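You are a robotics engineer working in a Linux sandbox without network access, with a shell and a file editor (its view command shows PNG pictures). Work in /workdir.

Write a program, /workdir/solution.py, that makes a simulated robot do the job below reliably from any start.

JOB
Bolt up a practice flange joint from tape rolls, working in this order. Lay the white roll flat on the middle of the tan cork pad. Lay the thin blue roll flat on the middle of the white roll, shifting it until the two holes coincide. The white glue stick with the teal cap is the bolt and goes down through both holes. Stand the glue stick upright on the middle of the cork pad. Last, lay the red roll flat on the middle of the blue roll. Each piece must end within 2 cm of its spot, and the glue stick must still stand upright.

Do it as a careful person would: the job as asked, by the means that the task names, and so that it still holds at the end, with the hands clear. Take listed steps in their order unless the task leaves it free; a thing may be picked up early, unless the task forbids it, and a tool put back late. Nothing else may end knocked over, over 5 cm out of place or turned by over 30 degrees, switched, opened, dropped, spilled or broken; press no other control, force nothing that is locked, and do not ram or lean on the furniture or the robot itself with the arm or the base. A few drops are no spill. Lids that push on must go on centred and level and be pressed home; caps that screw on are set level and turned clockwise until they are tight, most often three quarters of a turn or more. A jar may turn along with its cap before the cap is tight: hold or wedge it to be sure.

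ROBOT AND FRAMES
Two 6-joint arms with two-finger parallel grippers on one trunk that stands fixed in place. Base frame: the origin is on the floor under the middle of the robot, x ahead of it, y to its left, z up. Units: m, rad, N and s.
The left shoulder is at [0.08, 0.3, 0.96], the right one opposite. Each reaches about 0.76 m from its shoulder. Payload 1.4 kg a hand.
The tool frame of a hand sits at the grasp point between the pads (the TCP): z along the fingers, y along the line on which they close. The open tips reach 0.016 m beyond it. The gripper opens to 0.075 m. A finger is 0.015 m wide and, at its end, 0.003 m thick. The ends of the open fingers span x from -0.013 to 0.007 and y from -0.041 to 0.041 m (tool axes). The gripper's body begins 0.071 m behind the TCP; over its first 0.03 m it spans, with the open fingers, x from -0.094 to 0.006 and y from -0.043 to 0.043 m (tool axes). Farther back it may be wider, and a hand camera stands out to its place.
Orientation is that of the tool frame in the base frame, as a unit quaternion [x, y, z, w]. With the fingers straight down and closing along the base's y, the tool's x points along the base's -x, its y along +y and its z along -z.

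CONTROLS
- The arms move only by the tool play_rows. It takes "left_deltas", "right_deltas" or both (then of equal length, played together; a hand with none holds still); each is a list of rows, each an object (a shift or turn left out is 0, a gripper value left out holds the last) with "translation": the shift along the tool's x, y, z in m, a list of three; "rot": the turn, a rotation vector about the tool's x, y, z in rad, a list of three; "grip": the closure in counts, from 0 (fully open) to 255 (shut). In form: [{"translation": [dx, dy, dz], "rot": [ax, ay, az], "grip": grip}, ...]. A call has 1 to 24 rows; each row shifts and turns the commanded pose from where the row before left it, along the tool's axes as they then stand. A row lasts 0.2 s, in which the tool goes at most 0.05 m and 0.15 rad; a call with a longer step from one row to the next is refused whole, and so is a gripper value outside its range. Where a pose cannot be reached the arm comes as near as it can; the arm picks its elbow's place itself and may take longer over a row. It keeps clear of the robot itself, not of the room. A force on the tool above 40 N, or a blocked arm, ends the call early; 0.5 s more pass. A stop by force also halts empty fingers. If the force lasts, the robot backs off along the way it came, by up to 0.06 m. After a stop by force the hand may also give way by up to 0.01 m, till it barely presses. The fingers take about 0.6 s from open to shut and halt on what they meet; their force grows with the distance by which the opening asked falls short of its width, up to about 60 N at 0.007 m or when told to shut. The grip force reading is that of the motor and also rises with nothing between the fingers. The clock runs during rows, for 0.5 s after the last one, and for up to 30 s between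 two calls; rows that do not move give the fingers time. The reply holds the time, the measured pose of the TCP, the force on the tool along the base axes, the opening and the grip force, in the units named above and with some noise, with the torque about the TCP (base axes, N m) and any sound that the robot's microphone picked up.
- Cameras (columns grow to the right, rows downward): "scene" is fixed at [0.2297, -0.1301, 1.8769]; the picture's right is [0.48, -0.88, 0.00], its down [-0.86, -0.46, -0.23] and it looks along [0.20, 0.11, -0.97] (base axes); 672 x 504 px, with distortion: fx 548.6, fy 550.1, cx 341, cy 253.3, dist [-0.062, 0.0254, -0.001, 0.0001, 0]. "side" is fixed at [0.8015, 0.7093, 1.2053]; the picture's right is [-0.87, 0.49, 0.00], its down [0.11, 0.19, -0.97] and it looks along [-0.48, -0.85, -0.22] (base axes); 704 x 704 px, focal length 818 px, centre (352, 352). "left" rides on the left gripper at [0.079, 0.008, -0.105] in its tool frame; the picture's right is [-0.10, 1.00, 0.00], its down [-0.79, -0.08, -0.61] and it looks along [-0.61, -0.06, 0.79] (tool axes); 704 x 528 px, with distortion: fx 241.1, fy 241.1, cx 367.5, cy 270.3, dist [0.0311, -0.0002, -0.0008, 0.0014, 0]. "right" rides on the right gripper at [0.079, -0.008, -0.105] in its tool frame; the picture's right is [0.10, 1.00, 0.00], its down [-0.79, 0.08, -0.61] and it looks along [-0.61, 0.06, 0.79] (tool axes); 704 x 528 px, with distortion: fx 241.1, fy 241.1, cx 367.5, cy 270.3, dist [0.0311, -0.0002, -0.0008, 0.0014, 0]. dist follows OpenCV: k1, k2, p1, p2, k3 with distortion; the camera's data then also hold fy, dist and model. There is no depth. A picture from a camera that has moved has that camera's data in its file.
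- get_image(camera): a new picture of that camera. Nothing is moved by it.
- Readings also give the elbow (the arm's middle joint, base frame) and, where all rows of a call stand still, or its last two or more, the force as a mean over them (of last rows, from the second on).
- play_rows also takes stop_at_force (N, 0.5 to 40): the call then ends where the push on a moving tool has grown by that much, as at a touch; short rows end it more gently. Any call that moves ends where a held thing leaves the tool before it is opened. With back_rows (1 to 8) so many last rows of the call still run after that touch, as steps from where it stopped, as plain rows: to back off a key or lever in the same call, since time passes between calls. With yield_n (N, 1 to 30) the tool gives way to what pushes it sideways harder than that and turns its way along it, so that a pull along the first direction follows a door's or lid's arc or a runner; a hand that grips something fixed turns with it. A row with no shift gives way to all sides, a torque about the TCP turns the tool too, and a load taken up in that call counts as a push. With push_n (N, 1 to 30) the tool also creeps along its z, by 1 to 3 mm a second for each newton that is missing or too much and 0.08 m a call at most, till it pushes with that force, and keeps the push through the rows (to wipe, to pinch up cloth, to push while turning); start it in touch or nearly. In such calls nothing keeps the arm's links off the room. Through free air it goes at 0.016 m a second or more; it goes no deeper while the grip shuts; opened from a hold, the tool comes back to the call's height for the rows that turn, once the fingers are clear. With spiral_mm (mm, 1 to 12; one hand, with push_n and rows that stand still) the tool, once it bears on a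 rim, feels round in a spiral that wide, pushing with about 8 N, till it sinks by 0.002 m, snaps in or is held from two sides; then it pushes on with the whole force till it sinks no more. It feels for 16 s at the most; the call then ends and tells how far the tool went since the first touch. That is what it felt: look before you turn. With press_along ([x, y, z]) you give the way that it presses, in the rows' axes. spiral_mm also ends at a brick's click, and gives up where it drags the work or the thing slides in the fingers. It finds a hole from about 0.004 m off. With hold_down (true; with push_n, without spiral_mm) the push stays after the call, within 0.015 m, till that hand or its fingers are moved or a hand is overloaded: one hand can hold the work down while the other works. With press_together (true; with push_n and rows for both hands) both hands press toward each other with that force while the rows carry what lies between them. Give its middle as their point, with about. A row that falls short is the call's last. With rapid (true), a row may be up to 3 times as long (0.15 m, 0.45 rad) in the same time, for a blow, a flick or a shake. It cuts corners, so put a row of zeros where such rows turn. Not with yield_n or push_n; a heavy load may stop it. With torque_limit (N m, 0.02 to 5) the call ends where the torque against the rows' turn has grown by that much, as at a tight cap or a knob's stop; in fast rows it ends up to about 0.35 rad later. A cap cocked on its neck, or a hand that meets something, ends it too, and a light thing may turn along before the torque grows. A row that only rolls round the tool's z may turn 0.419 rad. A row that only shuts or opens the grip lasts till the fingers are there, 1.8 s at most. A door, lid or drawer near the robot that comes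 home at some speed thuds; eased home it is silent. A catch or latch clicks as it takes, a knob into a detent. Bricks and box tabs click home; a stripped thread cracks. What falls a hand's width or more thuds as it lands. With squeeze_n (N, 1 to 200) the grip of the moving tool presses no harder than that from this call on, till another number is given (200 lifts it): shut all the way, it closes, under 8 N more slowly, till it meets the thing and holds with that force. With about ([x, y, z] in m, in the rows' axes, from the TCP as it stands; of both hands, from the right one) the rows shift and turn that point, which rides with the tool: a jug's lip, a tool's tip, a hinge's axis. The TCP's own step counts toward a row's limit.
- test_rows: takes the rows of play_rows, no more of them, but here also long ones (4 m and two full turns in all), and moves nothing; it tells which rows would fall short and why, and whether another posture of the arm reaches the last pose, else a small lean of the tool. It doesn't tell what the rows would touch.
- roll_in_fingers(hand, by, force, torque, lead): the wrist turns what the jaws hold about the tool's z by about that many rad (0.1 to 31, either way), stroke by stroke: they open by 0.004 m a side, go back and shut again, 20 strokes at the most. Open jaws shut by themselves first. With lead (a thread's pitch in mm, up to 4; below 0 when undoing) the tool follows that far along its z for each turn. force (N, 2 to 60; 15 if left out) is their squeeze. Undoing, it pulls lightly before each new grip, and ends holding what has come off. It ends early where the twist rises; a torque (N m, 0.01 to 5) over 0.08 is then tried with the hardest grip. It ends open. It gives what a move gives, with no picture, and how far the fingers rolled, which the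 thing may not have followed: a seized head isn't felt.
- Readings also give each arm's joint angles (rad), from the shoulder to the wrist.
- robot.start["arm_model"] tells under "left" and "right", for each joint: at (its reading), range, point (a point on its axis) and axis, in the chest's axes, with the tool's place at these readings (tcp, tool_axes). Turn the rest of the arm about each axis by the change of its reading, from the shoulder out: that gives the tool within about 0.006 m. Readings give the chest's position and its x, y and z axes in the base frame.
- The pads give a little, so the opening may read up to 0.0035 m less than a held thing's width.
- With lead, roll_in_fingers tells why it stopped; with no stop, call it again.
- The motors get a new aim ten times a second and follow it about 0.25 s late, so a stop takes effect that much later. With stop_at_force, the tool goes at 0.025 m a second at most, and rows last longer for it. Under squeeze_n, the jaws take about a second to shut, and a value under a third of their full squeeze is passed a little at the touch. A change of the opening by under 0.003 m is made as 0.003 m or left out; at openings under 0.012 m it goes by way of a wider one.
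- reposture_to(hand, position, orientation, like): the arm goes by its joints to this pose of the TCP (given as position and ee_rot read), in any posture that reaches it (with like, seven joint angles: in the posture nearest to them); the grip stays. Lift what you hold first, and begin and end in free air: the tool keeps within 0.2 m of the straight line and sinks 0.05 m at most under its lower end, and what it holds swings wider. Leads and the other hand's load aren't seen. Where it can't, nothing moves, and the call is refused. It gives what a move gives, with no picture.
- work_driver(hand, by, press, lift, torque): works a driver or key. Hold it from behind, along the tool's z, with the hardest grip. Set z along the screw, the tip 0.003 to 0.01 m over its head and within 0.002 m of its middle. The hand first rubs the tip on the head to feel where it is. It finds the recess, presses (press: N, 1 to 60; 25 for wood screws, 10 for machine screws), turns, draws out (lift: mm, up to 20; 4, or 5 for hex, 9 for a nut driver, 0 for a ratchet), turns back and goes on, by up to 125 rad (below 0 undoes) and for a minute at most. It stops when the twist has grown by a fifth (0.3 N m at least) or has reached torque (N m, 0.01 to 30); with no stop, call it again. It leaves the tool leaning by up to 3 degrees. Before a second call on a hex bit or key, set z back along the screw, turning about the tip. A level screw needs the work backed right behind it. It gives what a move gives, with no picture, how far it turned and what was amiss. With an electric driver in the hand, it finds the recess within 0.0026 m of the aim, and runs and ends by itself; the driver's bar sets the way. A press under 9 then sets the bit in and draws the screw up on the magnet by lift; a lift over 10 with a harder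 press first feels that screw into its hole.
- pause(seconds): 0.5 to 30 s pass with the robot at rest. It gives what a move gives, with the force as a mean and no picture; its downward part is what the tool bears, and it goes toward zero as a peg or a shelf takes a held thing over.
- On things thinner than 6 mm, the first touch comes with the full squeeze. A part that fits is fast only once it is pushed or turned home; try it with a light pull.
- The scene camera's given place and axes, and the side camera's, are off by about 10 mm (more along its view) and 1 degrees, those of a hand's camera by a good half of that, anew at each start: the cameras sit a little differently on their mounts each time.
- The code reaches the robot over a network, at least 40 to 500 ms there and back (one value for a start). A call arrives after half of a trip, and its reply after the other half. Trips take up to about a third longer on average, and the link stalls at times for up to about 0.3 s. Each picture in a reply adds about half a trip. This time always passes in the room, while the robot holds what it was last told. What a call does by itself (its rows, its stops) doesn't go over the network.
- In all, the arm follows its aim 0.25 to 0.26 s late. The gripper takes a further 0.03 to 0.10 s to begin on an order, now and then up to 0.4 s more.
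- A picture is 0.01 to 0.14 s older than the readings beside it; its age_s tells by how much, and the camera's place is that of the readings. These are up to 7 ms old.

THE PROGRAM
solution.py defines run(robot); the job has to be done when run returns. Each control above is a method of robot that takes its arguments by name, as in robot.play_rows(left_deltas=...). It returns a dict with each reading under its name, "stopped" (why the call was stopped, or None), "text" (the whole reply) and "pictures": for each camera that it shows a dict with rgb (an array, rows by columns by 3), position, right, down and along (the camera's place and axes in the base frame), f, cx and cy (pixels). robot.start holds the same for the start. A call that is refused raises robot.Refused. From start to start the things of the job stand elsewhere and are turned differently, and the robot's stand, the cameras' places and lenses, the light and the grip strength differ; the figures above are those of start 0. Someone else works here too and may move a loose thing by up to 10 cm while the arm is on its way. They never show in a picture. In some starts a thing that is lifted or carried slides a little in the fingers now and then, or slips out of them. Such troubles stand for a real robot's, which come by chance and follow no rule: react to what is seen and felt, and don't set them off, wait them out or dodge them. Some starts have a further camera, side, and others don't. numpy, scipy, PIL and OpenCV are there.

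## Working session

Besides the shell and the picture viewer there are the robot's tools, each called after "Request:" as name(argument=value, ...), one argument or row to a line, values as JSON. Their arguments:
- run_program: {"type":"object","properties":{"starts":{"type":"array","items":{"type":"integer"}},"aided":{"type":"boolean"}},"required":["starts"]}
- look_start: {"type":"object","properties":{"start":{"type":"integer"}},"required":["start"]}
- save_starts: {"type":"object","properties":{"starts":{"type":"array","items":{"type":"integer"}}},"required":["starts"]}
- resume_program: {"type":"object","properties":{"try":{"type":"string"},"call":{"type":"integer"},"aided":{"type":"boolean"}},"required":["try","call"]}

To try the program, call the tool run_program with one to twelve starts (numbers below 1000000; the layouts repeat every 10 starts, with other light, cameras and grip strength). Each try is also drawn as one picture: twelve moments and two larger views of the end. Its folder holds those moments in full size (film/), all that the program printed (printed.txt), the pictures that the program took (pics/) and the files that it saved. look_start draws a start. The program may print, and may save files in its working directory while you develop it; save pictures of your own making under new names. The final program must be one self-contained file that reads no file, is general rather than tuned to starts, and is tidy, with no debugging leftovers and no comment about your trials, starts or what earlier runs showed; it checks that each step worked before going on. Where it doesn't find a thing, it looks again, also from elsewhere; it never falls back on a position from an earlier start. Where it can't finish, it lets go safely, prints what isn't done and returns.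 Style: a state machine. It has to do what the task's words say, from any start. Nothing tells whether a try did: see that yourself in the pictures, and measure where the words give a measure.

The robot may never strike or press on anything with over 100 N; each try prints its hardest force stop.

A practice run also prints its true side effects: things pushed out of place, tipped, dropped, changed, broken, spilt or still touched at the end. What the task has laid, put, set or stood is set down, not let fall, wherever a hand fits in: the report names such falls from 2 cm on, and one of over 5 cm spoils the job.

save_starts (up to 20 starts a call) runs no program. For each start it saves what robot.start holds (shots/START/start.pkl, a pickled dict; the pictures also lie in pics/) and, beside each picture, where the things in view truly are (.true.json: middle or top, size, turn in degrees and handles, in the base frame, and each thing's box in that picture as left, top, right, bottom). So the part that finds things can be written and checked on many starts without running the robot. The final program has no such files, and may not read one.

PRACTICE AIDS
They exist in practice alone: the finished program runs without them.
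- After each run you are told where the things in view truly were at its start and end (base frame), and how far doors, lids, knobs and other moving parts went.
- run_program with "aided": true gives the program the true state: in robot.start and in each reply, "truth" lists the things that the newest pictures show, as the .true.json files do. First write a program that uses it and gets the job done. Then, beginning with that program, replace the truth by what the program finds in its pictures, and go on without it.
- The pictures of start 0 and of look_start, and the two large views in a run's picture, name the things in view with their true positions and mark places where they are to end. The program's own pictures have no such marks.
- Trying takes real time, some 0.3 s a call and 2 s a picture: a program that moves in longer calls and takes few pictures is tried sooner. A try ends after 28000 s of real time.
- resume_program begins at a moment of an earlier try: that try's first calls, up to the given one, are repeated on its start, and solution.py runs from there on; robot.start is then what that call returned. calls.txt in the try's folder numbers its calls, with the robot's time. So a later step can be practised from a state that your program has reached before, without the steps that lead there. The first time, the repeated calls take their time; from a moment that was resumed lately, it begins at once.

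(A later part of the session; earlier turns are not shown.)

```bash
cd /workdir/dev && cat p1_vision.py
```

```text
# ------------------------------------------------------------------------------------ vision

COLOURS = ("white", "blue", "red", "teal", "white top", "blue top", "red top", "teal top", "tan", "dark")
FEWEST_EDGES = 20


def balanced(rgb):
    """The picture with the room's greys made neutral and of a set brightness."""
    pixels = rgb[::6, ::6].reshape(-1, 3) + 4.0
    pixels = pixels[(pixels.max(axis=1) < 250) & (pixels.min(axis=1) > 30)]
    tints, grey = np.log(pixels / pixels[:, 1:2]), np.zeros(3)
    for width in (0.15, 0.1, 0.07, 0.07, 0.05):
        weights = np.exp(-0.5 * np.sum((tints - grey) ** 2, axis=1) / width ** 2)
        grey = weights @ tints / weights.sum()
    gain = np.exp(-grey) * np.clip(200 / np.percentile(pixels[weights > 0.3, 1], 90), 0.8, 1.6)
    return np.minimum(rgb * gain, 255 * gain.min()).astype(np.float32)


def colour_maps(rgb):
    """How well each pixel fits each of COLOURS, from 0 to 1."""
    r, g, b = np.moveaxis(rgb + 4.0, -1, 0)
    u, v = np.log(r / g), np.log(b / g)
    bright = rgb.max(axis=-1)
    sides = [
        ramp(np.abs(u - 0.03), 0.19, 0.12) * ramp(np.abs(v + 0.05), 0.23, 0.15) * ramp(g, 45, 75),
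        ramp(v - u, 0.15, 0.33) * ramp(v, 0.08, 0.18) * ramp(bright, 12, 25),
        ramp(u + 0.5 * (v + 0.05).clip(-0.2, 0.3), 0.38, 0.58) * ramp(bright, 22, 40),
        ramp(u, -0.20, -0.38) * ramp(np.abs(v), 0.26, 0.15),
    ]
    glare = 0.8 * ramp(bright, 140, 185)
    tan = ramp(u + v, -0.03, -0.11) * ramp(u, 0.0, 0.06) * ramp(u, 0.58, 0.43) * ramp(g, 45, 70)
    dark = ramp(bright, 130, 85) * ramp(np.abs(u), 0.6, 0.4) * ramp(np.abs(v), 0.8, 0.55)
    return np.array(sides + [np.maximum(side, glare) for side in sides] + [tan, dark], np.float32)


def camera_pose(picture):
    axes = np.array([picture["right"], picture["down"], picture["along"]]).T
    return Pose(np.array(picture["position"], float), turn(rotvec(axes)))


class View:
    """One picture, with its camera's pose in the frame in which things are to be measured."""

    def __init__(self, picture, camera):
        self.rgb = cv2.GaussianBlur(balanced(picture["rgb"]), (0, 0), 0.7)
        self.tone = np.sqrt(self.rgb)
        self.colour = colour_maps(self.rgb)
        self.hidden = np.zeros(self.rgb.shape[:2], np.uint8)
        self.camera = camera
        self.focal = np.array([picture["f"], picture.get("fy", picture["f"])])
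        self.centre = np.array([picture["cx"], picture["cy"]])
        self.dist = np.array(picture.get("dist", np.zeros(5)), float)

    def project(self, points):
        local = (points - self.camera.p) @ self.camera.R
        depth = np.maximum(local[..., 2], 1e-3)
        x, y = np.clip(local[..., 0] / depth, -2, 2), np.clip(local[..., 1] / depth, -2, 2)
        k1, k2, p1, p2, k3 = self.dist
        r2 = x * x + y * y
        gain = 1 + r2 * (k1 + r2 * (k2 + r2 * k3))
        bent = np.stack([x * gain + 2 * p1 * x * y + p2 * (r2 + 2 * x * x),
                         y * gain + p1 * (r2 + 2 * y * y) + 2 * p2 * x * y], axis=-1)
        return bent * self.focal + self.centre

    def sample(self, layer, pixels):
        """Values of a layer at a two-dimensional array of pixels; zero outside the picture."""
        return cv2.remap(layer, pixels.astype(np.float32), None, cv2.INTER_LINEAR)

    def frames(self, pixels):
        return np.all((pixels > 3) & (pixels < np.array(self.hidden.shape[::-1]) - 4), axis=-1)

    def shows(self, pixels):
        rows, cols = self.hidden.shape
        x, y = np.moveaxis(np.rint(pixels).astype(int), -1, 0)
        return self.frames(pixels) & (self.hidden[y.clip(0, rows - 1), x.clip(0, cols - 1)] == 0)

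    def hide(self, points, grow=3):
        """Masks the outline of a convex body that stands in front of what is sought."""
        hull = cv2.convexHull(np.rint(self.project(points)).astype(np.int32))
        cv2.fillConvexPoly(self.hidden, hull, 1)
        cv2.polylines(self.hidden, [hull], True, 1, 2 * grow)


class Edges:
    """Points along the visible edges of a model, each with the colour that lies on its inside."""

    def __init__(self):
        self.rows = []

    def add(self, points, inward, colour, crease=False):
        if len(points) > 1:
            along = unit(np.gradient(points, axis=0))
            kind = np.tile([COLOURS.index(colour), crease], (len(points), 1))
            self.rows.append(np.hstack([points, along, np.broadcast_to(inward, points.shape), kind]))

    def line(self, a, b, count, inward, colour, crease=False):
        shares = (np.arange(count)[:, None] + 0.5) / count
        self.add(a + shares * (b - a), inward, colour, crease)

    def arc(self, radius, z, start, end, count, inward, colour, crease=False):
        """inward: the radial and the axial part of the way from the edge into the colour."""
        angles = start + (end - start) * (np.arange(count) + 0.5) / max(count, 1)
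        radial = np.column_stack([np.cos(angles), np.sin(angles), np.zeros(count)])
        self.add(radius * radial + z * UP, inward[0] * radial + inward[1] * UP, colour, crease)

    def table(self):
        return np.vstack(self.rows)


def cylinder_sides(edges, eye, radius, low, high, count, colour):
    """Adds the two side outlines; returns the bearing of the eye and the half arc that faces it."""
    bearing = np.arctan2(eye[1], eye[0])
    half = np.arccos(min(1.0, radius / (np.hypot(eye[0], eye[1]) + 1e-9)))
    if half > 0.3:
        for angle in (bearing - half, bearing + half):
            out = heading(angle)
            edges.line(radius * out + low * UP, radius * out + high * UP, count, -out, colour)
    return bearing, half


def roll_edges(name, eye):
    edges, radius, top = Edges(), RADIUS[name], HEIGHT[name] / 2
    distance = np.linalg.norm(eye)
    flank = np.hypot(eye[0], eye[1]) / distance * HEIGHT[name] / distance
    bearing, half = cylinder_sides(edges, eye, radius, -top, top, int(min(12, 60 * flank)), name)
    near, count = (bearing - half, bearing + half), int(22 * half)
    edges.arc(radius, -top, *near, count, (-0.05, 1), name)
    face = ramp((eye[2] - top) / distance, 0.05, 0.4)  # how open the top face lies to the eye
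    edges.arc(radius, top, near[1], near[0] + 2 * np.pi, int(22 * (np.pi - half) * face), (-1, 0), name + " top")
    edges.arc(CORE[name], top, 0, 2 * np.pi, int(44 * face), (1, 0), name + " top")
    if flank > 0.06:
        edges.arc(radius, top, *near, count, (0, -1), name, crease=eye[2] > top - 0.05 * distance)
    return edges.table()


def stick_edges(eye):
    edges, radius, top = Edges(), RADIUS["stick"], HEIGHT["stick"] / 2
    seam = top - CAP_LENGTH
    cylinder_sides(edges, eye, radius, -top + 0.002, seam, 14, "white")
    bearing, half = cylinder_sides(edges, eye, radius, seam, top - 0.004, 12, "teal")
    near = (bearing - 0.8 * half, bearing + 0.8 * half)
    far = (bearing + half, bearing - half + 2 * np.pi)
    edges.arc(radius, seam, *near, 8, (0, 1), "teal")
    edges.arc(radius, -top, *near, 8, (0, 1), "white")
    edges.arc(radius - 0.0015, top - 0.001, *(far if eye[2] > top else near), 8, (-0.3, -1), "teal top")
    if np.linalg.norm(eye) < 0.25:
        edges.arc(radius, BAND[0] - top, *near, 5, (0, -1), "white")
        edges.arc(radius, BAND[1] - top, *near, 5, (0, 1), "white")
    return edges.table()


def pad_edges():
    edges = Edges()
    corners = np.array([[1, 1, 1], [-1, 1, 1], [-1, -1, 1], [1, -1, 1]]) * np.append(PAD_HALF, HEIGHT["pad"] / 2)
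    for a, b in zip(corners, np.roll(corners, -1, axis=0)):
        edges.line(a, b, 24, unit(np.cross(UP, b - a)), "tan")
    return edges.table()


def finger_edges(width, mirror):
    """The outline of the open fingers in the tool frame; the left gripper mirrors the right one."""
    edges = Edges()
    for side in (-1, 1):
        def at(x, y, z):
            return np.array([x, side * (width / 2 + y), z])
        inward = np.array([0.0, -side, 0.0])
        edges.line(at(0.0062, 0.002, 0.017), at(0.0067, 0.0071, -0.0123), 10, inward, "dark")
        edges.line(at(0.0067, 0.0071, -0.0123), at(0.0061, 0.0237, -0.0503), 14, inward, "dark")
        edges.line(at(-0.0079, 0.0, 0.0128), at(-0.0452, 0.002, -0.0282), 14, -inward, "dark")
    rack = np.array([0.0076, mirror * (0.013 - width / 2), -0.064])
    edges.line(rack, rack + [0, mirror * 0.016, 0], 8, -UP, "dark")
    return edges.table()


def part_distance(name, pose, points):
    """The signed distance of points from a part, taken as a slab, a tube or a cylinder."""
    arm = points - pose.p
    if name == "pad":
        return corner_distance((np.abs(arm @ pose.R[:, :2]) - PAD_HALF).max(axis=-1), arm[..., 2] - HEIGHT[name] / 2)
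    along = arm @ pose.axis
    out = np.sqrt(np.maximum(np.einsum("...i,...i", arm, arm) - along ** 2, 0))
    beside = np.maximum(out - RADIUS[name], BORE - out if name in ROLLS else -1.0)
    return corner_distance(beside, np.abs(along) - HEIGHT[name] / 2)


def part_model(name, others=()):
    """The part's edges as seen from an eye; others: (name, pose in its frame) of what may hide them."""
    def model(eye):
        table = roll_edges(name, eye) if name in ROLLS else stick_edges(eye) if name == "stick" else pad_edges()
        for other, pose in others:
            points = table[:, None, :3]
            rays = unit(eye - points)
            reach = np.sum((pose.p - points) * rays, axis=-1, keepdims=True) + np.linspace(-0.06, 0.06, 25)[:, None]
            gaps = part_distance(other, pose, points + reach.clip(0.002, np.linalg.norm(eye)) * rays)
            table = table[gaps.min(axis=1) > -0.0003]
        return table
    return model


def laid_out(view, model, pose):
    """The model's edge points at a pose: places, pixels, outward picture normals and kinds."""
    table = model(pose.inverse().apply(view.camera.p))
    points = pose.apply(table[:, :3])
    pixels = view.project(points)
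    along = unit(view.project(points + 1e-4 * table[:, 3:6] @ pose.R.T) - pixels)
    inward = view.project(points + 1e-4 * table[:, 6:9] @ pose.R.T) - pixels
    normals = along[:, ::-1] * [1, -1]
    normals *= -np.sign(np.sum(normals * inward, axis=1, keepdims=True))
    return points, pixels, normals, table[:, 9].astype(int), table[:, 10] > 0


def edge_strength(view, inner, outer, colour, crease):
    """How much pairs of pixels look like the two sides of an edge; edge points run along axis 0."""
    own_in, own_out = np.zeros(inner.shape[:2]), np.zeros(inner.shape[:2])
    for k in np.unique(colour):
        own_in[colour == k] = view.sample(view.colour[k], inner[colour == k])
        own_out[colour == k] = view.sample(view.colour[k], outer[colour == k])
    step = np.linalg.norm(view.sample(view.tone, inner) - view.sample(view.tone, outer), axis=-1)
    alike = np.where(crease[:, None], 0.0, 0.45 * own_out)
    return own_in * (1 - alike) * step / (step + 1.2) * view.shows(inner) * view.shows(outer)


def search(view, model, pose, doubt):
    """Samples poses round a guess; returns the few that fit best and how many pixels they may be off."""
    points, pixels, normals, colour, crease = laid_out(view, model, pose)
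    if view.shows(pixels).sum() < FEWEST_EDGES:
        return [pose], 3.0
    thin = slice(None, None, 2)
    arms, normals, shape = (points - pose.p)[thin, None], normals[thin, None], np.linalg.cholesky(doubt).T
    random = np.random.default_rng(0)
    trials, reach = 1.3 * random.normal(size=(2500, 6)), None
    for stage, share in enumerate((0.4, 0.16, 0.0)):
        moves = trials @ shape
        moved = view.project(arms + np.cross(moves[:, 3:], arms) + moves[:, :3] + pose.p)
        reach = reach or np.clip(0.6 * np.median(np.abs(np.sum((moved - pixels[thin, None]) * normals, -1))), 3, 10)
        gap = max(2.0, reach * (1 - 0.25 * stage))
        score = edge_strength(view, moved - gap * normals, moved + gap * normals, colour[thin], crease[thin])
        best = trials[np.argsort(0.003 * np.sum(trials ** 2, axis=1) - score.mean(axis=0))[:20]]
        trials = np.vstack([best, np.repeat(best, 40, axis=0) + share * random.normal(size=(800, 6))])
    return [Pose(pose.p + move[:3], turn(move[3:]) @ pose.R) for move in best[[0, 6, 19]] @ shape] + [pose], reach


def find_edges(view, pixels, normals, colour, crease, reach):
    """For each edge point, how far along its normal the picture's edge lies, and how clear it is."""
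    steps = np.arange(-reach - 1, reach + 1.01, 0.5)
    line = pixels[:, None] + steps[:, None] * normals[:, None]
    across = normals[:, None]
    slope = np.linalg.norm(view.sample(view.tone, line + across) - view.sample(view.tone, line - across),
                           axis=-1)
    strength = edge_strength(view, line - 2.2 * across, line + 2.2 * across, colour, crease)
    peak = (slope >= np.roll(slope, 1, axis=1)) & (slope > np.roll(slope, -1, axis=1))
    peak[:, [0, -1]] = False
    merit = strength * peak * slope / (slope + 0.6)
    k = np.argmax(merit * np.exp(-0.5 * (steps / reach) ** 2), axis=1).clip(1, len(steps) - 2)
    rows = np.arange(len(k))
    before, at, after = slope[rows, k - 1], slope[rows, k], slope[rows, k + 1]
    offset = steps[k] + 0.25 * (after - before) / np.maximum(2 * at - before - after, 1e-6)
    return offset.clip(-reach - 1, reach + 1), ramp(merit[rows, k], 0.05, 0.3)


@dataclass
class Fit:
    pose: Pose
    shown: int  # how many of the model's edge points are in view
    hits: float  # how many of these lie on an edge of the picture
    change: np.ndarray  # the shift and the turn from the guess
    doubt: np.ndarray  # their covariance
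    surprise: float  # their size, against what was expected

    @property
    def share(self):
        return self.hits / max(self.shown, FEWEST_EDGES)

    @property
    def clear(self):
        return self.share > 0.55 + 0.008 * self.surprise

    @property
    def merit(self):
        return self.hits - 0.4 * (self.shown - self.hits) - 0.5 * self.surprise


def refine(views, pose, guess, doubt, reach):
    """Draws the models of (view, model) pairs that share one pose onto the pictures' edges."""
    prior = np.linalg.inv(doubt)
    for reach in (reach, reach, 0.7 * reach, 0.5 * reach, 3, 2.5, 2.5):
        reach = max(reach, 2.5)
        slopes, offsets, weights, shown = [np.zeros((0, 6))], [[]], [[]], 0
        for view, model in views:
            points, pixels, normals, colour, crease = laid_out(view, model, pose)
            if not view.shows(pixels).any():
                continue
            offset, weight = find_edges(view, pixels, normals, colour, crease, reach)
            shift = np.stack([np.sum((view.project(points + 1e-5 * e) - pixels) * normals, axis=1)
                              for e in np.eye(3)], axis=1) / 1e-5
            slopes.append(np.hstack([shift, np.cross(points - pose.p, shift)]))
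            offsets.append(offset)
            weights.append(weight)
            shown += view.shows(pixels).sum()
        slope, offset, weight = (np.concatenate(a) for a in (slopes, offsets, weights))
        change, step = np.append(pose.p - guess.p, rotvec(pose.R @ guess.R.T)), np.zeros(6)
        for scale in (0.7 * reach, 0.4 * reach, 0.3 * reach):
            trust = 0.15 * weight / (1 + ((offset - slope @ step) / scale) ** 2) ** 2
            information = slope.T @ (trust[:, None] * slope) + prior
            step = np.linalg.solve(information, slope.T @ (trust * offset) - prior @ change)
        pose, change = Pose(pose.p + step[:3], turn(step[3:]) @ pose.R), change + step
    hits = np.sum(weight * ramp(np.abs(offset - slope @ step), 2.2, 1.2))
    return Fit(pose, shown, hits, change, np.linalg.inv(information), change @ prior @ change)


def locate(view, model, guess, doubt):
    """The best fit of a model near a guess; doubt is the covariance of its shift and turn."""
    starts, reach = search(view, model, guess, doubt)
    return max((refine([(view, model)], start, guess, doubt, reach) for start in starts), key=lambda fit: fit.merit)
```

```bash
cd /workdir/dev && cat p2_map.py
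```

```text
# ------------------------------------------------------------------------- the map of the bench

CELL = 0.0025
GRID_X, GRID_Y = np.meshgrid(np.arange(0.2, 1.05, CELL), np.arange(-0.7, 0.7, CELL), indexing="ij")
SMALL_THINGS, LARGE_THINGS = 0.04, 0.11  # how high unknown things are taken to be


def resting(name, xy, floor, R=ORIGIN.R):
    return Pose(np.array([xy[0], xy[1], floor + HEIGHT[name] / 2]), R)


def seat_height(name):
    """The height on which a part stands in the finished joint."""
    return seat_height(SUPPORT[name]) + HEIGHT[SUPPORT[name]] if name in SUPPORT else BENCH_Z


def skin(name, pose):
    """Points all over a part."""
    circle = heading(np.arange(24) * np.pi / 12)
    if name == "pad":
        rim = np.array([[1, 1, 0], [-1, 1, 0], [-1, -1, 0], [1, -1, 0]]) * np.append(PAD_HALF, 0)
    else:
        rim = np.vstack([RADIUS[name] * circle, WALL * circle]) if name in ROLLS else RADIUS[name] * circle
    return pose.apply(np.vstack([rim + share * HEIGHT[name] * UP for share in np.linspace(-0.5, 0.5, 7)]))


def underside(name, pose):
    return skin(name, pose)[:, 2].min()


def plane_pixels(view, z):
    return view.project(np.dstack([GRID_X, GRID_Y, np.full(GRID_X.shape, z)]))


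def cells(points):
    i = np.rint((points[..., 0] - GRID_X[0, 0]) / CELL).astype(int).clip(0, GRID_X.shape[0] - 1)
    j = np.rint((points[..., 1] - GRID_Y[0, 0]) / CELL).astype(int).clip(0, GRID_X.shape[1] - 1)
    return i, j


def gap_to(mask):
    """Each cell's distance from the nearest cell of a mask."""
    gaps = cv2.distanceTransform((~mask).astype(np.uint8), cv2.DIST_L2, cv2.DIST_MASK_PRECISE)
    return np.minimum(gaps * CELL, 1.0)


def without_slivers(mask, radius):
    return mask & (gap_to(gap_to(~mask) > radius) <= 1.5 * radius)


def hull_of(mask):
    hull = np.zeros(mask.shape, np.uint8)
    if mask.any():
        cv2.fillConvexPoly(hull, cv2.convexHull(cv2.findNonZero(mask.astype(np.uint8))), 1)
    return hull > 0


def templates(name, level):
    """(yaw, template) pairs: positive where the part's colour lies, negative round it."""
    x, y = np.meshgrid(*[np.arange(-36, 37) * CELL] * 2, indexing="ij")
    r = np.hypot(x, y)
    if name == "pad":
        shapes = []
        for yaw in np.radians(np.arange(0, 180, 12)):
            out = np.maximum(np.abs(x * np.cos(yaw) + y * np.sin(yaw)) - PAD_HALF[0],
                             np.abs(y * np.cos(yaw) - x * np.sin(yaw)) - PAD_HALF[1])
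            shapes.append((yaw, out < 0, (out > 0.002) & (out < 0.015)))
    elif name == "stick":
        shapes = [(0.0, r < 0.011, (r > 0.032) & (r < 0.05))]
    elif level:
        face = (r > BORE + 0.002) & (r < RADIUS[name])
        shapes = [(0.0, face, (r < 0.034) | (np.abs(r - 0.074) < 0.006))]
    else:
        shapes = [(0.0, r < 0.06, np.abs(r - 0.084) < 0.006)]
    return [(yaw, (on / on.sum() - off / off.sum()).astype(np.float32)) for yaw, on, off in shapes]


def candidates(view, name, floor, region=True, level=True):
    """Up to two poses, resting at a given height, at which the picture looks most like the part."""
    layer = view.colour[COLOURS.index({"pad": "tan", "stick": "teal"}.get(name, name))] * (view.hidden == 0)
    if name == "white":
        layer = layer * ramp(view.rgb[..., 1], 110, 210)
    top = floor + HEIGHT[name] - (0.012 if name == "stick" else 0.0)
    layer = view.sample(layer, plane_pixels(view, top))
    shapes = templates(name, level)
    scores = region * np.array([cv2.filter2D(layer, -1, t, borderType=cv2.BORDER_CONSTANT) for _, t in shapes])
    found = []
    while len(found) < 2 and scores.max() > (0.25 if level else 0.15):
        k, i, j = np.unravel_index(np.argmax(scores), scores.shape)
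        found.append(resting(name, (GRID_X[i, j], GRID_Y[i, j]), floor, about(2, shapes[k][0])))
        scores[:, max(i - 16, 0):i + 17, max(j - 16, 0):j + 17] = 0
    return found


def tumbled(view, name, upright):
    """The leaning or lying poses that fit best where the picture has the colour of an upright part."""
    patch = (HEIGHT[name] - CAP_LENGTH) / 2 * UP if name == "stick" else np.zeros(3)
    steps = np.arange(-6, 7) * (0.002 if name == "stick" else 0.004)
    shifts = np.array([[x, y, 0.0] for x in steps for y in steps])
    found = []
    for lean in np.radians(np.arange(12, 92, 13)):
        for bearing in np.linspace(0, 2 * np.pi, round(32 * np.sin(lean)), endpoint=False):
            R = turn(lean * heading(bearing))
            pose = Pose(upright.apply(patch) - R @ patch, R)
            points, _, normals, colour, crease = laid_out(view, part_model(name), pose)
            pixels, across = view.project(points[:, None] + shifts), 2 * normals[:, None]
            score = np.sum(edge_strength(view, pixels - across, pixels + across, colour, crease) - 0.15, axis=0)
            found.append((score.max(), pose.shifted(shifts[score.argmax()])))
    return [pose for _, pose in sorted(found, key=lambda pair: -pair[0])[:5]]


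def convincing(name, fit):
    return fit.share > ({"stick": 0.45, "pad": 0.66}.get(name, 0.55) if fit.pose.level else 0.7)


def overhead_pose(picture):
    """The fixed camera's pose, raised or lowered till the parts' sizes put them on the bench."""
    view, errors = View(picture, camera_pose(picture)), []
    for name in ("white", "red", "pad"):
        for guess in candidates(view, name, BENCH_Z)[:1]:
            fit = locate(view, part_model(name), guess, spread([0.004, 0.004, 0.02], [0.004, 0.004, 0.1]))
            if convincing(name, fit):
                errors.append(fit.pose.p[2] - guess.p[2])
    return view.camera.shifted(-np.median(errors or [0.0]) * UP)


class Bench:
    """Where the parts lie, and where other things take up room."""

    def __init__(self):
        self.parts = {}
        self.wood = None
        self.places = np.zeros(GRID_X.shape, bool)  # where parts have been seen
        self.bare = np.zeros(GRID_X.shape, bool)  # where the bench's wood has been seen
        self.things = np.zeros(GRID_X.shape, bool)
        self.usable = np.ones(GRID_X.shape, bool)  # where a part may be
        self.edge_gap = np.zeros(GRID_X.shape)
        self.thing_gaps = []

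    def without(self, name):
        bench = copy(self)
        bench.parts = {other: pose for other, pose in self.parts.items() if other != name}
        return bench

    def in_joint(self, pose):
        return "pad" in self.parts and apart(pose.p, self.parts["pad"].p) < 0.04

    def seat(self, name):
        """Where a part belongs: on its support, or where that is going to be."""
        support = self.parts.get(SUPPORT[name])
        return resting(name, (support if support and self.in_joint(support) else self.parts["pad"]).p, seat_height(name))

    def cover(self, name):
        """A part that lies or leans on this one, if any."""
        pose = self.parts[name]
        for other, place in self.without(name).parts.items():
            above = place.p[2] > pose.p[2] + 0.02 if place.level == pose.level else pose.level
            if above and part_distance(name, pose, skin(other, place)).min() < 0.004:
                return other
        return None

    def miss(self, name):
        """How far a part lies from its spot; infinite unless it rests level at the right height."""
        if name not in self.parts or "pad" not in self.parts:
            return np.inf
        pose, seat = self.parts[name], self.seat(name)
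        level = pose.lean < 0.1 and abs(pose.p[2] - seat.p[2]) < 0.006
        return apart(pose.p, seat.p) if level else np.inf

    def model(self, name, pose):
        """The edge model of a part at a pose, less what the other parts hide."""
        return part_model(name, [(other, pose.inverse() @ place) for other, place in self.parts.items()
                                 if other not in (name, "pad")])

    def overlap(self, name, poses):
        """How deep a part at these poses would reach into the other parts; below zero, its gap from them."""
        gaps = [part_distance(other, place, skin(name, poses)).min(axis=-1)
                for other, place in self.without(name).parts.items()]
        return -np.min(gaps, axis=0) if gaps else -np.ones(poses.p.shape[:-1])

    def settled(self, name, pose, eye):
        """The lowest free pose along the line of sight."""
        ray = (eye - pose.p) / (eye - pose.p)[2]
        poses = pose.shifted((BENCH_Z - underside(name, pose) + np.arange(0, 0.14, 0.002)[:, None]) * ray)
        return Pose(poses.p[np.argmax(self.overlap(name, poses) < 0.003)], pose.R)

    def propped(self, name, pose):
        """Whether a part that is not level lies on its side or leans on another."""
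        points = skin(name, pose)
        raised = points[points[:, 2] > points[:, 2].min() + 0.007]
        gaps = [part_distance(other, place, raised).min() for other, place in self.without(name).parts.items()]
        return pose.lean > 1.4 or min(gaps, default=1.0) < 0.005

    def likelihood(self, name, fit):
        """A fit's merit, less if the part would lie inside another one or lean on nothing."""
        weight = 1.0 if fit.pose.level else 0.85 if self.propped(name, fit.pose) else 0.3
        return fit.merit * weight * (0.7 if name != "pad" and self.overlap(name, fit.pose) > 0.0055 else 1.0)

    def level_fits(self, view, name, doubt):
        doubt = spread(np.array([0.004, 0.004, 0.001]) + doubt, np.array([0.004, 0.004, 0.1]) + 4 * doubt)
        floors = [(BENCH_Z, self.usable)]
        for other, place in self.without(name).parts.items():
            if name != "pad" and other != "stick" and place.level:
                floors.append((place.p[2] + HEIGHT[other] / 2, np.hypot(GRID_X - place.p[0], GRID_Y - place.p[1]) < 0.055))
        for floor, region in floors:
            for guess in candidates(view, name, floor, region):
                over_hole = any(apart(guess.p, place.p) < 0.03 and place.p[2] < guess.p[2]
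                                for other, place in self.parts.items() if other in ROLLS)
                if not (name == "stick" and over_hole and floor > seat_height(name) + 0.001):
                    fit = locate(view, self.model(name, guess), guess, doubt)
                    fit.pose = resting(name, fit.pose.p, floor, swing(fit.pose.axis, UP) @ fit.pose.R)
                    yield fit

    def tumbled_fits(self, view, name, doubt):
        doubt = spread(0.004 + doubt, 0.1)
        for upright in candidates(view, name, BENCH_Z, self.usable, level=False):
            for pose in tumbled(view, name, upright):
                for _ in range(2):
                    guess = self.settled(name, pose, view.camera.p)
                    fit = refine([(view, self.model(name, guess))], guess, guess, doubt, 3)
                    pose = fit.pose
                if name in ROLLS and pose.axis[2] < 0:
                    fit.pose = Pose(pose.p, pose.R @ about(0, np.pi))
                yield fit

    def find(self, view, name, doubt=0.0):
        """Looks for a part all over a picture, whose camera's pose may be off by some doubt."""
        def best(fits):
            return max((fit for fit in fits if convincing(name, fit)), default=None,
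                       key=lambda fit: self.likelihood(name, fit))

        fit = best(self.level_fits(view, name, doubt))
        if name != "pad" and (fit is None or fit.share < 0.7 or self.likelihood(name, fit) < fit.merit):
            fit = best([*filter(None, [fit]), *self.tumbled_fits(view, name, doubt)])
        return fit and fit.pose

    def update(self, view, name):
        """Maps a part anew, unless an arm or a roll on top of it hides its place."""
        known = self.parts.get(name)
        cover = known and self.cover(name)
        in_sight = view.shows(view.project(skin(name, known))).mean() if known else 1.0
        if in_sight < 0.7 or cover in ROLLS and self.parts[cover].level:
            return
        pose = self.find(view, name)
        if pose and (in_sight > 0.9 or apart(pose.p, known.p) < 0.12):
            self.parts[name] = pose
        elif known and not cover and in_sight > 0.9:
            del self.parts[name]

    def map_things(self, view):
        """Finds the bench's front and left edges, and marks what is neither bare wood nor a part."""
        for name, pose in self.parts.items():
            view.hide(skin(name, pose))
        pixels = plane_pixels(view, BENCH_Z)
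        seen = view.shows(pixels)
        r, g, b = np.moveaxis(np.log(view.sample(view.rgb, pixels) + 4.0), -1, 0)
        tint = np.dstack([r - g, b - g, g])
        self.places[cells(np.array([pose.p for pose in self.parts.values()]))] = True
        if self.wood is None:
            self.wood = np.median(tint[seen & (gap_to(hull_of(self.places)) < 0.07)], axis=0)
        redder, bluer, lighter = np.moveaxis(tint - self.wood, -1, 0)
        wooden = (np.abs(redder - 0.03) < 0.17) & (np.abs(bluer) < 0.25) & (np.abs(lighter + 0.35) < 0.75)
        bare = without_slivers(seen & wooden & (redder > -0.07) & (lighter > -0.5), 0.008)
        _, labels, stats, _ = cv2.connectedComponentsWithStats(bare.astype(np.uint8))
        self.bare |= labels == 1 + np.argmax(stats[1:, cv2.CC_STAT_AREA])
        columns = cells(np.array([[0.0, -0.1], [0.0, 0.1]]))[1]
        right, left = GRID_X[hull_of(self.bare)[:, columns].argmax(axis=0), 0]
        slant = (left - right) / 0.2
        along = GRID_Y + slant * GRID_X
        self.edge_gap = np.minimum(GRID_X - (left + right) / 2 - slant * GRID_Y, along[self.bare].max() - along)
        self.things = np.where(seen, ~wooden, self.things) | ~view.frames(pixels)
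        things = without_slivers(self.things & (self.edge_gap > 0), 0.008)
        large = without_slivers(gap_to(gap_to(things) > 0.02) > 0.02, 0.06)
        self.thing_gaps = [(gap_to(things), SMALL_THINGS), (gap_to(large), LARGE_THINGS)]
        self.usable = (self.edge_gap > -0.03) & (~large | (gap_to(self.bare) < 0.02) | (gap_to(self.places) < 0.06))

    def clearance(self, points, skip=()):
        """The distance of points from the bench and from all that is on it."""
        height = points[..., 2] - BENCH_Z
        nearest, index = height, cells(points)
        for gap, tall in self.thing_gaps:
            nearest = np.minimum(nearest, corner_distance(gap[index] - CELL, height - tall))
        for name, pose in self.parts.items():
            if name not in skip:
                nearest = np.minimum(nearest, part_distance(name, pose, points))
        return nearest

    def room_for(self, name, places):
        """The free margin round a part that would stand on the bare bench at these places."""
        index = cells(places)
        room = np.minimum(self.edge_gap[index], self.thing_gaps[0][0][index])
        for other, pose in self.parts.items():
            if other != name:
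                room = np.minimum(room, apart(places, pose.p) - RADIUS[other])
        return room - RADIUS[name]
```

```bash
cd /workdir/dev && cat p3_arm.py
```

```text
# ------------------------------------------------------------------------------------- the arms

FULL_OPENING = 0.075
ELBOW_BEND = 0.24  # the elbow's reading when the arm is straight
PLAY = np.array([3.0, 10.0, 10.0, 9.0, 5.0, 5.0]) * 1e-3  # by how much each joint trails its aim
STRETCH = np.array([0.0, -0.49, 1.0, -0.51, 0.0, 0.0])  # bends the elbow with the hand staying in line
LEVEL_DOUBT = spread([0.0025, 0.0025, 0.0012], [0.008, 0.008, 0.02])  # of a mapped part's pose
LEANING_DOUBT = spread([0.005, 0.005, 0.004], 0.07)
STRAY_DOUBT = spread([0.010, 0.010, 0.004], 0.12)
FINGER_BALLS = np.array([[0.000, 0.002, 0.010, 0.006], [0.000, 0.003, -0.010, 0.006],
                         [-0.003, 0.007, -0.031, 0.009], [-0.007, 0.012, -0.055, 0.013],
                         [-0.028, 0.003, -0.022, 0.007], [-0.050, 0.008, -0.055, 0.014]])
BODY_BALLS = np.array([[x, y, -0.085, 0.016] for x in (-0.010, -0.044, -0.078) for y in (-0.03, 0.0, 0.03)]
                      + [[-0.044, 0, -0.120, 0.034], [-0.044, 0, -0.166, 0.042], [0.020, 0, -0.115, 0.010],
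                         [0.048, 0, -0.113, 0.010], [0.083, 0, -0.111, 0.019]])


def hand_balls(width):
    """The gripper and its camera as balls (x, y, z, radius) in the tool frame."""
    finger = FINGER_BALLS + [0, width / 2, 0, 0]
    return np.vstack([finger, finger * [1, -1, 1, 1], BODY_BALLS])


def part_balls(name, pose):
    radius = 0.012
    levels = np.linspace(-1, 1, round(HEIGHT[name] / 2 / radius)) * (HEIGHT[name] / 2 - radius)
    rim = (RADIUS[name] - radius) * heading(np.arange(12 if name in ROLLS else 1) * np.pi / 6)
    centres = pose.apply(np.vstack([rim + level * UP for level in levels]))
    return np.column_stack([centres, np.full(len(centres), radius)])


def box_round(centres, radius):
    return np.vstack([centres + side * radius * axis for side in (-1, 1) for axis in np.eye(3)])


class Chain:
    """Kinematics of an arm: swivel, shoulder, elbow, wrist pitch, wrist yaw and roll."""

    def __init__(self, model, chest):
        point, axis = np.array(model["point"]) + chest, np.array(model["axis"])
        upper, fore = point[3] - point[1], point[4] - point[3]
        self.base = np.append(point[0, :2], point[1, 2])
        self.out = apart(point[1], point[0])
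        self.links = np.linalg.norm([upper, fore, np.cross(point[5] - point[4], axis[5])], axis=1)
        wrist = point[6] + axis[6] * ((point[5] - point[6]) @ axis[6])
        self.wrist = np.array(model["tool_axes"]) @ (wrist - np.array(model["tcp"]) - chest)
        self.low = np.array([-1.5, -1.5, 0.2, -1.52, -1.52, -2.04])
        self.high = np.array([1.5, 2.04, 2.78, 1.52, 1.52, 2.04])

    def solve(self, pose):
        """Joint angles for poses, and how far (m) each pose lies inside the arm's reach."""
        upper, fore, hand = self.links
        wrist = pose.p + pose.R @ self.wrist - self.base
        swivel = np.arctan2(wrist[..., 1], wrist[..., 0])
        local = about(2, -swivel) @ pose.R
        pitch = np.arctan2(local[..., 0, 2], local[..., 2, 2]) % (2 * np.pi)
        yaw = np.arcsin(local[..., 1, 2].clip(-1, 1))
        roll = np.arctan2(local[..., 1, 0], local[..., 1, 1])
        out = np.hypot(wrist[..., 0], wrist[..., 1]) - self.out - hand * np.sin(pitch)
        up = wrist[..., 2] - hand * np.cos(pitch)
        span = np.hypot(out, up)
        elbow = np.arccos(((span ** 2 - upper ** 2 - fore ** 2) / (2 * upper * fore)).clip(-1, np.cos(self.low[2])))
        shoulder = np.arctan2(out, up) - np.arctan2(fore * np.sin(elbow), upper + fore * np.cos(elbow))
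        joints = np.stack([swivel, shoulder, elbow, pitch - shoulder - elbow - ELBOW_BEND, yaw, roll], axis=-1)
        margin = np.minimum(joints - self.low + [0, 0, 1, 0, 0, 0], self.high - joints).min(axis=-1)
        return joints, np.minimum(upper + fore - 0.003 - span, 0.2 * margin)

    def pose(self, joints):
        swivel, shoulder, elbow, bend, yaw, roll = joints.clip(self.low, self.high)
        angles = np.cumsum([shoulder, elbow, bend + ELBOW_BEND])
        wrist = (self.out + self.links @ np.sin(angles)) * heading(swivel) + self.links @ np.cos(angles) * UP
        R = about(2, swivel) @ about(1, angles[2]) @ about(0, -yaw) @ about(2, roll)
        return Pose(self.base + wrist - R @ self.wrist, R)


class Hand:
    """One arm. Poses given to it and by it are in the map's frame; the readings differ a little."""

    def __init__(self, robot, side):
        self.robot, self.side = robot, side
        self.outward = 1 if side == "left" else -1
        self.chain = Chain(robot.start["arm_model"][side], np.array(robot.start["chest position"]))
        self.read(robot.start)
        self.command = self.reading
        self.grip = 0
        self.driven = np.zeros(6)  # the side from which each joint was last moved
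        self.droop = np.zeros(6)
        self.offset = np.zeros(6)  # shift and turn from the reading to the true pose
        self.doubt = spread(0.018, 0.04)
        self.mount = self.given_mount = self.reading.inverse() @ camera_pose(robot.start["pictures"][side])
        self.held, self.hold = None, None

    def read(self, reply):
        axes = Rotation.from_quat(reply[self.side + "_ee_rot"]).as_matrix()
        self.reading = Pose(np.array(reply[self.side + "_position"]), axes)
        self.elbow = np.array(reply[self.side + "_elbow"])
        self.width = reply[self.side + "_width"]

    @property
    def pose(self):
        return Pose(self.reading.p + self.offset[:3], turn(self.offset[3:]) @ self.reading.R)

    @property
    def shoulder(self):
        return self.chain.base + self.offset[:3]

    def as_read(self, pose):
        return Pose(pose.p - self.offset[:3], turn(-self.offset[3:]) @ pose.R)

    def slack(self, poses):
        return self.chain.solve(self.as_read(poses))[1]

    def station(self, outward, reach, height, tilt):
        """A pose at a bearing from the shoulder, counted away from the robot's middle."""
        bearing = self.outward * np.radians(outward)
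        place = self.chain.base * [1, 1, 0] + reach * heading(bearing) + height * UP
        return Pose(place + self.offset[:3], pointing(bearing, np.radians(tilt)))

    def balls(self):
        balls = hand_balls(self.width)
        return np.vstack([balls, part_balls(self.held, self.hold)]) if self.held else balls

    def play(self, rows, **options):
        reply = self.robot.play_rows(**{self.side + "_deltas": rows}, **options)
        self.read(reply)
        if reply["stopped"] or "out of reach" in reply["text"]:
            self.command, self.driven = self.reading, np.zeros(6)
            raise Trouble(f"the {self.side} arm stopped: {reply['stopped'] or 'out of reach'}")

    def follow(self, path, step=0.03, free=True):
        """Moves through poses, aiming beyond them by the joints' play and droop."""
        joints = self.chain.solve(self.reading)[0]
        rows = []
        for k, pose in enumerate(path):
            previous, joints = joints, self.chain.solve(self.as_read(pose))[0]
            self.driven = np.clip(self.driven + (joints - previous) / 0.003, -1, 1)
            aim = self.chain.pose(joints + self.droop + PLAY * self.driven)
            way, angle = self.command.distance(aim)
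            length = max(way / step, angle / (4 * step), angle / 0.14)
            if length < 0.5 and k < len(path) - 1:
                continue
            count = max(1, int(np.ceil(length)))
            for point in self.command.toward(aim, np.arange(1, count + 1) / count):
                row = self.command.inverse() @ point
                rows.append({"translation": row.p.tolist(), "rot": rotvec(row.R).tolist(), "grip": self.grip})
                self.command = point
        for k in range(0, len(rows), 24):
            self.play(rows[k:k + 24])
        if free:
            lag = self.chain.solve(self.command)[0] - self.chain.solve(self.reading)[0]
            lag -= PLAY * self.driven
            self.droop = np.clip(lag - (lag[2] - np.clip(lag[2], -0.03, 0.03)) * STRETCH, -0.07, 0.07)

    def move(self, goal, within=0.002, step=0.02):
        """Goes straight to a pose and corrects until the readings show it."""
        way, angle = self.pose.distance(goal)
        count = 1 + int(max(way / 0.015, angle / 0.06))
        self.follow(list(self.pose.toward(goal, np.arange(1, count + 1) / count)), step)
        nearest = self.chain.pose(self.chain.solve(self.as_read(goal))[0])
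        for attempt in range(3):
            way, angle = self.reading.distance(nearest)
            if way < within and angle < 10 * within:
                return
            if attempt and way > 0.014:
                raise Trouble(f"the {self.side} hand is held up")
            self.follow([goal], step)

    def set_width(self, width, **options):
        self.grip = int(np.clip(round(255 * (1 - width / FULL_OPENING)), 0, 255))
        self.play([{"grip": self.grip}], **options)

    def picture(self):
        return self.robot.get_image(camera=self.side)["pictures"][self.side]

    def view(self):
        """A new picture in the map's frame, with the gripper masked."""
        picture = self.picture()
        self.reading = camera_pose(picture) @ self.given_mount.inverse()
        self.doubt += spread(0.001, 0.006)
        view = View(picture, self.pose @ self.mount)
        finger = np.array([[7, 0, 17], [7, 3, 17], [-10, 0, 16], [7, 25, -55], [7, 25, -70], [-85, 0, -68]])
        for side in (-1, 1):
            view.hide(self.pose.apply((finger / 1000 + [0, self.width / 2, 0]) * [1, side, 1]))
        view.hide(self.pose.apply(np.array([[x, y, z] for x in (0.008, -0.09) for y in (-0.045, 0.045)
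                                            for z in (-0.064, -0.13)])))
        return view

    def hide_in(self, view):
        """Masks this arm in a picture from a fixed camera."""
        elbow, wrist = self.elbow + self.offset[:3], self.pose.apply(self.chain.wrist)
        margin = 0.015 + np.sqrt(self.doubt[0, 0])
        view.hide(box_round(np.array([self.shoulder, elbow]), 0.08))
        view.hide(box_round(np.array([elbow, wrist + 0.06 * UP, wrist]), 0.06 + margin))
        for ball in self.balls():
            view.hide(box_round(self.pose.apply(ball[:3])[None], ball[3] + margin))

    def calibrate(self):
        """Finds how the camera sits on the gripper, from the fingers' outline at two openings."""
        views = []
        for width in (FULL_OPENING, 0.044):
            self.set_width(width)
            edges = finger_edges(self.width, -self.outward)
            views.append((View(self.picture(), self.mount), lambda eye, edges=edges: edges))
        doubt = spread(0.006, 0.008)
        starts = [locate(view, model, ORIGIN, doubt).pose for view, model in views]
        fit = max((refine(views, start, ORIGIN, doubt, 4) for start in starts), key=lambda fit: fit.hits)
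        if fit.share > 0.6:
            self.mount = fit.pose.inverse() @ self.mount
        return fit.share > 0.6

    def sight(self, view, model, known):
        """Fits a mapped part in this hand's picture and, if it is there, corrects the offset by it."""
        slope = -lever(known.p - self.pose.p)
        doubt = slope @ self.doubt @ slope.T + (LEVEL_DOUBT if known.level else LEANING_DOUBT)
        view.camera = self.pose @ self.mount
        fit = locate(view, model, known, doubt)
        if fit.clear:
            seen = self.pose.inverse() @ fit.pose
            gain = self.doubt @ slope.T @ np.linalg.inv(doubt)
            self.offset += gain @ fit.change
            self.doubt -= gain @ (doubt - fit.doubt) @ gain.T
            fit.pose = self.pose @ seen
        return fit

    def look(self, view, bench, target=None):
        """Sights the mapped parts that are in view, the target last; returns the target's fit."""
        if self.held:
            view.hide(skin(self.held, self.pose @ self.hold))
        models = {name: bench.model(name, pose) for name, pose in bench.parts.items()}
        size = {name: view.shows(laid_out(view, models[name], pose)[1]).sum() / apart(pose.p, view.camera.p)
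                for name, pose in bench.parts.items()}
        for name in sorted(models, key=size.get, reverse=True)[:3]:
            self.sight(view, models[name], bench.parts[name])
        return target and self.sight(view, models[target], bench.parts[target])

    def check_hold(self, view, bench):
        """Measures how the held part sits in the fingers."""
        expected = self.pose @ self.hold
        slope = lever(expected.p - self.pose.p)
        model = bench.model(self.held, expected)
        fit = locate(view, model, expected, slope @ spread(0.003, 0.04) @ slope.T)
        for pivot in (0.0, -0.3, 0.3):
            guess = self.pose @ Pose(np.zeros(3), about(1, pivot)) @ self.hold
            other = locate(view, model, guess, slope @ spread(0.007, 0.13) @ slope.T)
            fit = other if other.merit > fit.merit + 10 * abs(pivot) else fit
            if fit.share > 0.75:
                break
        if fit.clear:
            self.hold = self.pose.inverse() @ Pose(fit.pose.p, swing(expected.axis, fit.pose.axis) @ expected.R)
        return fit

    def forget_some(self):
        """The offset changes with the arm's posture and load."""
        self.doubt += spread(0.004, 0.018)
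```

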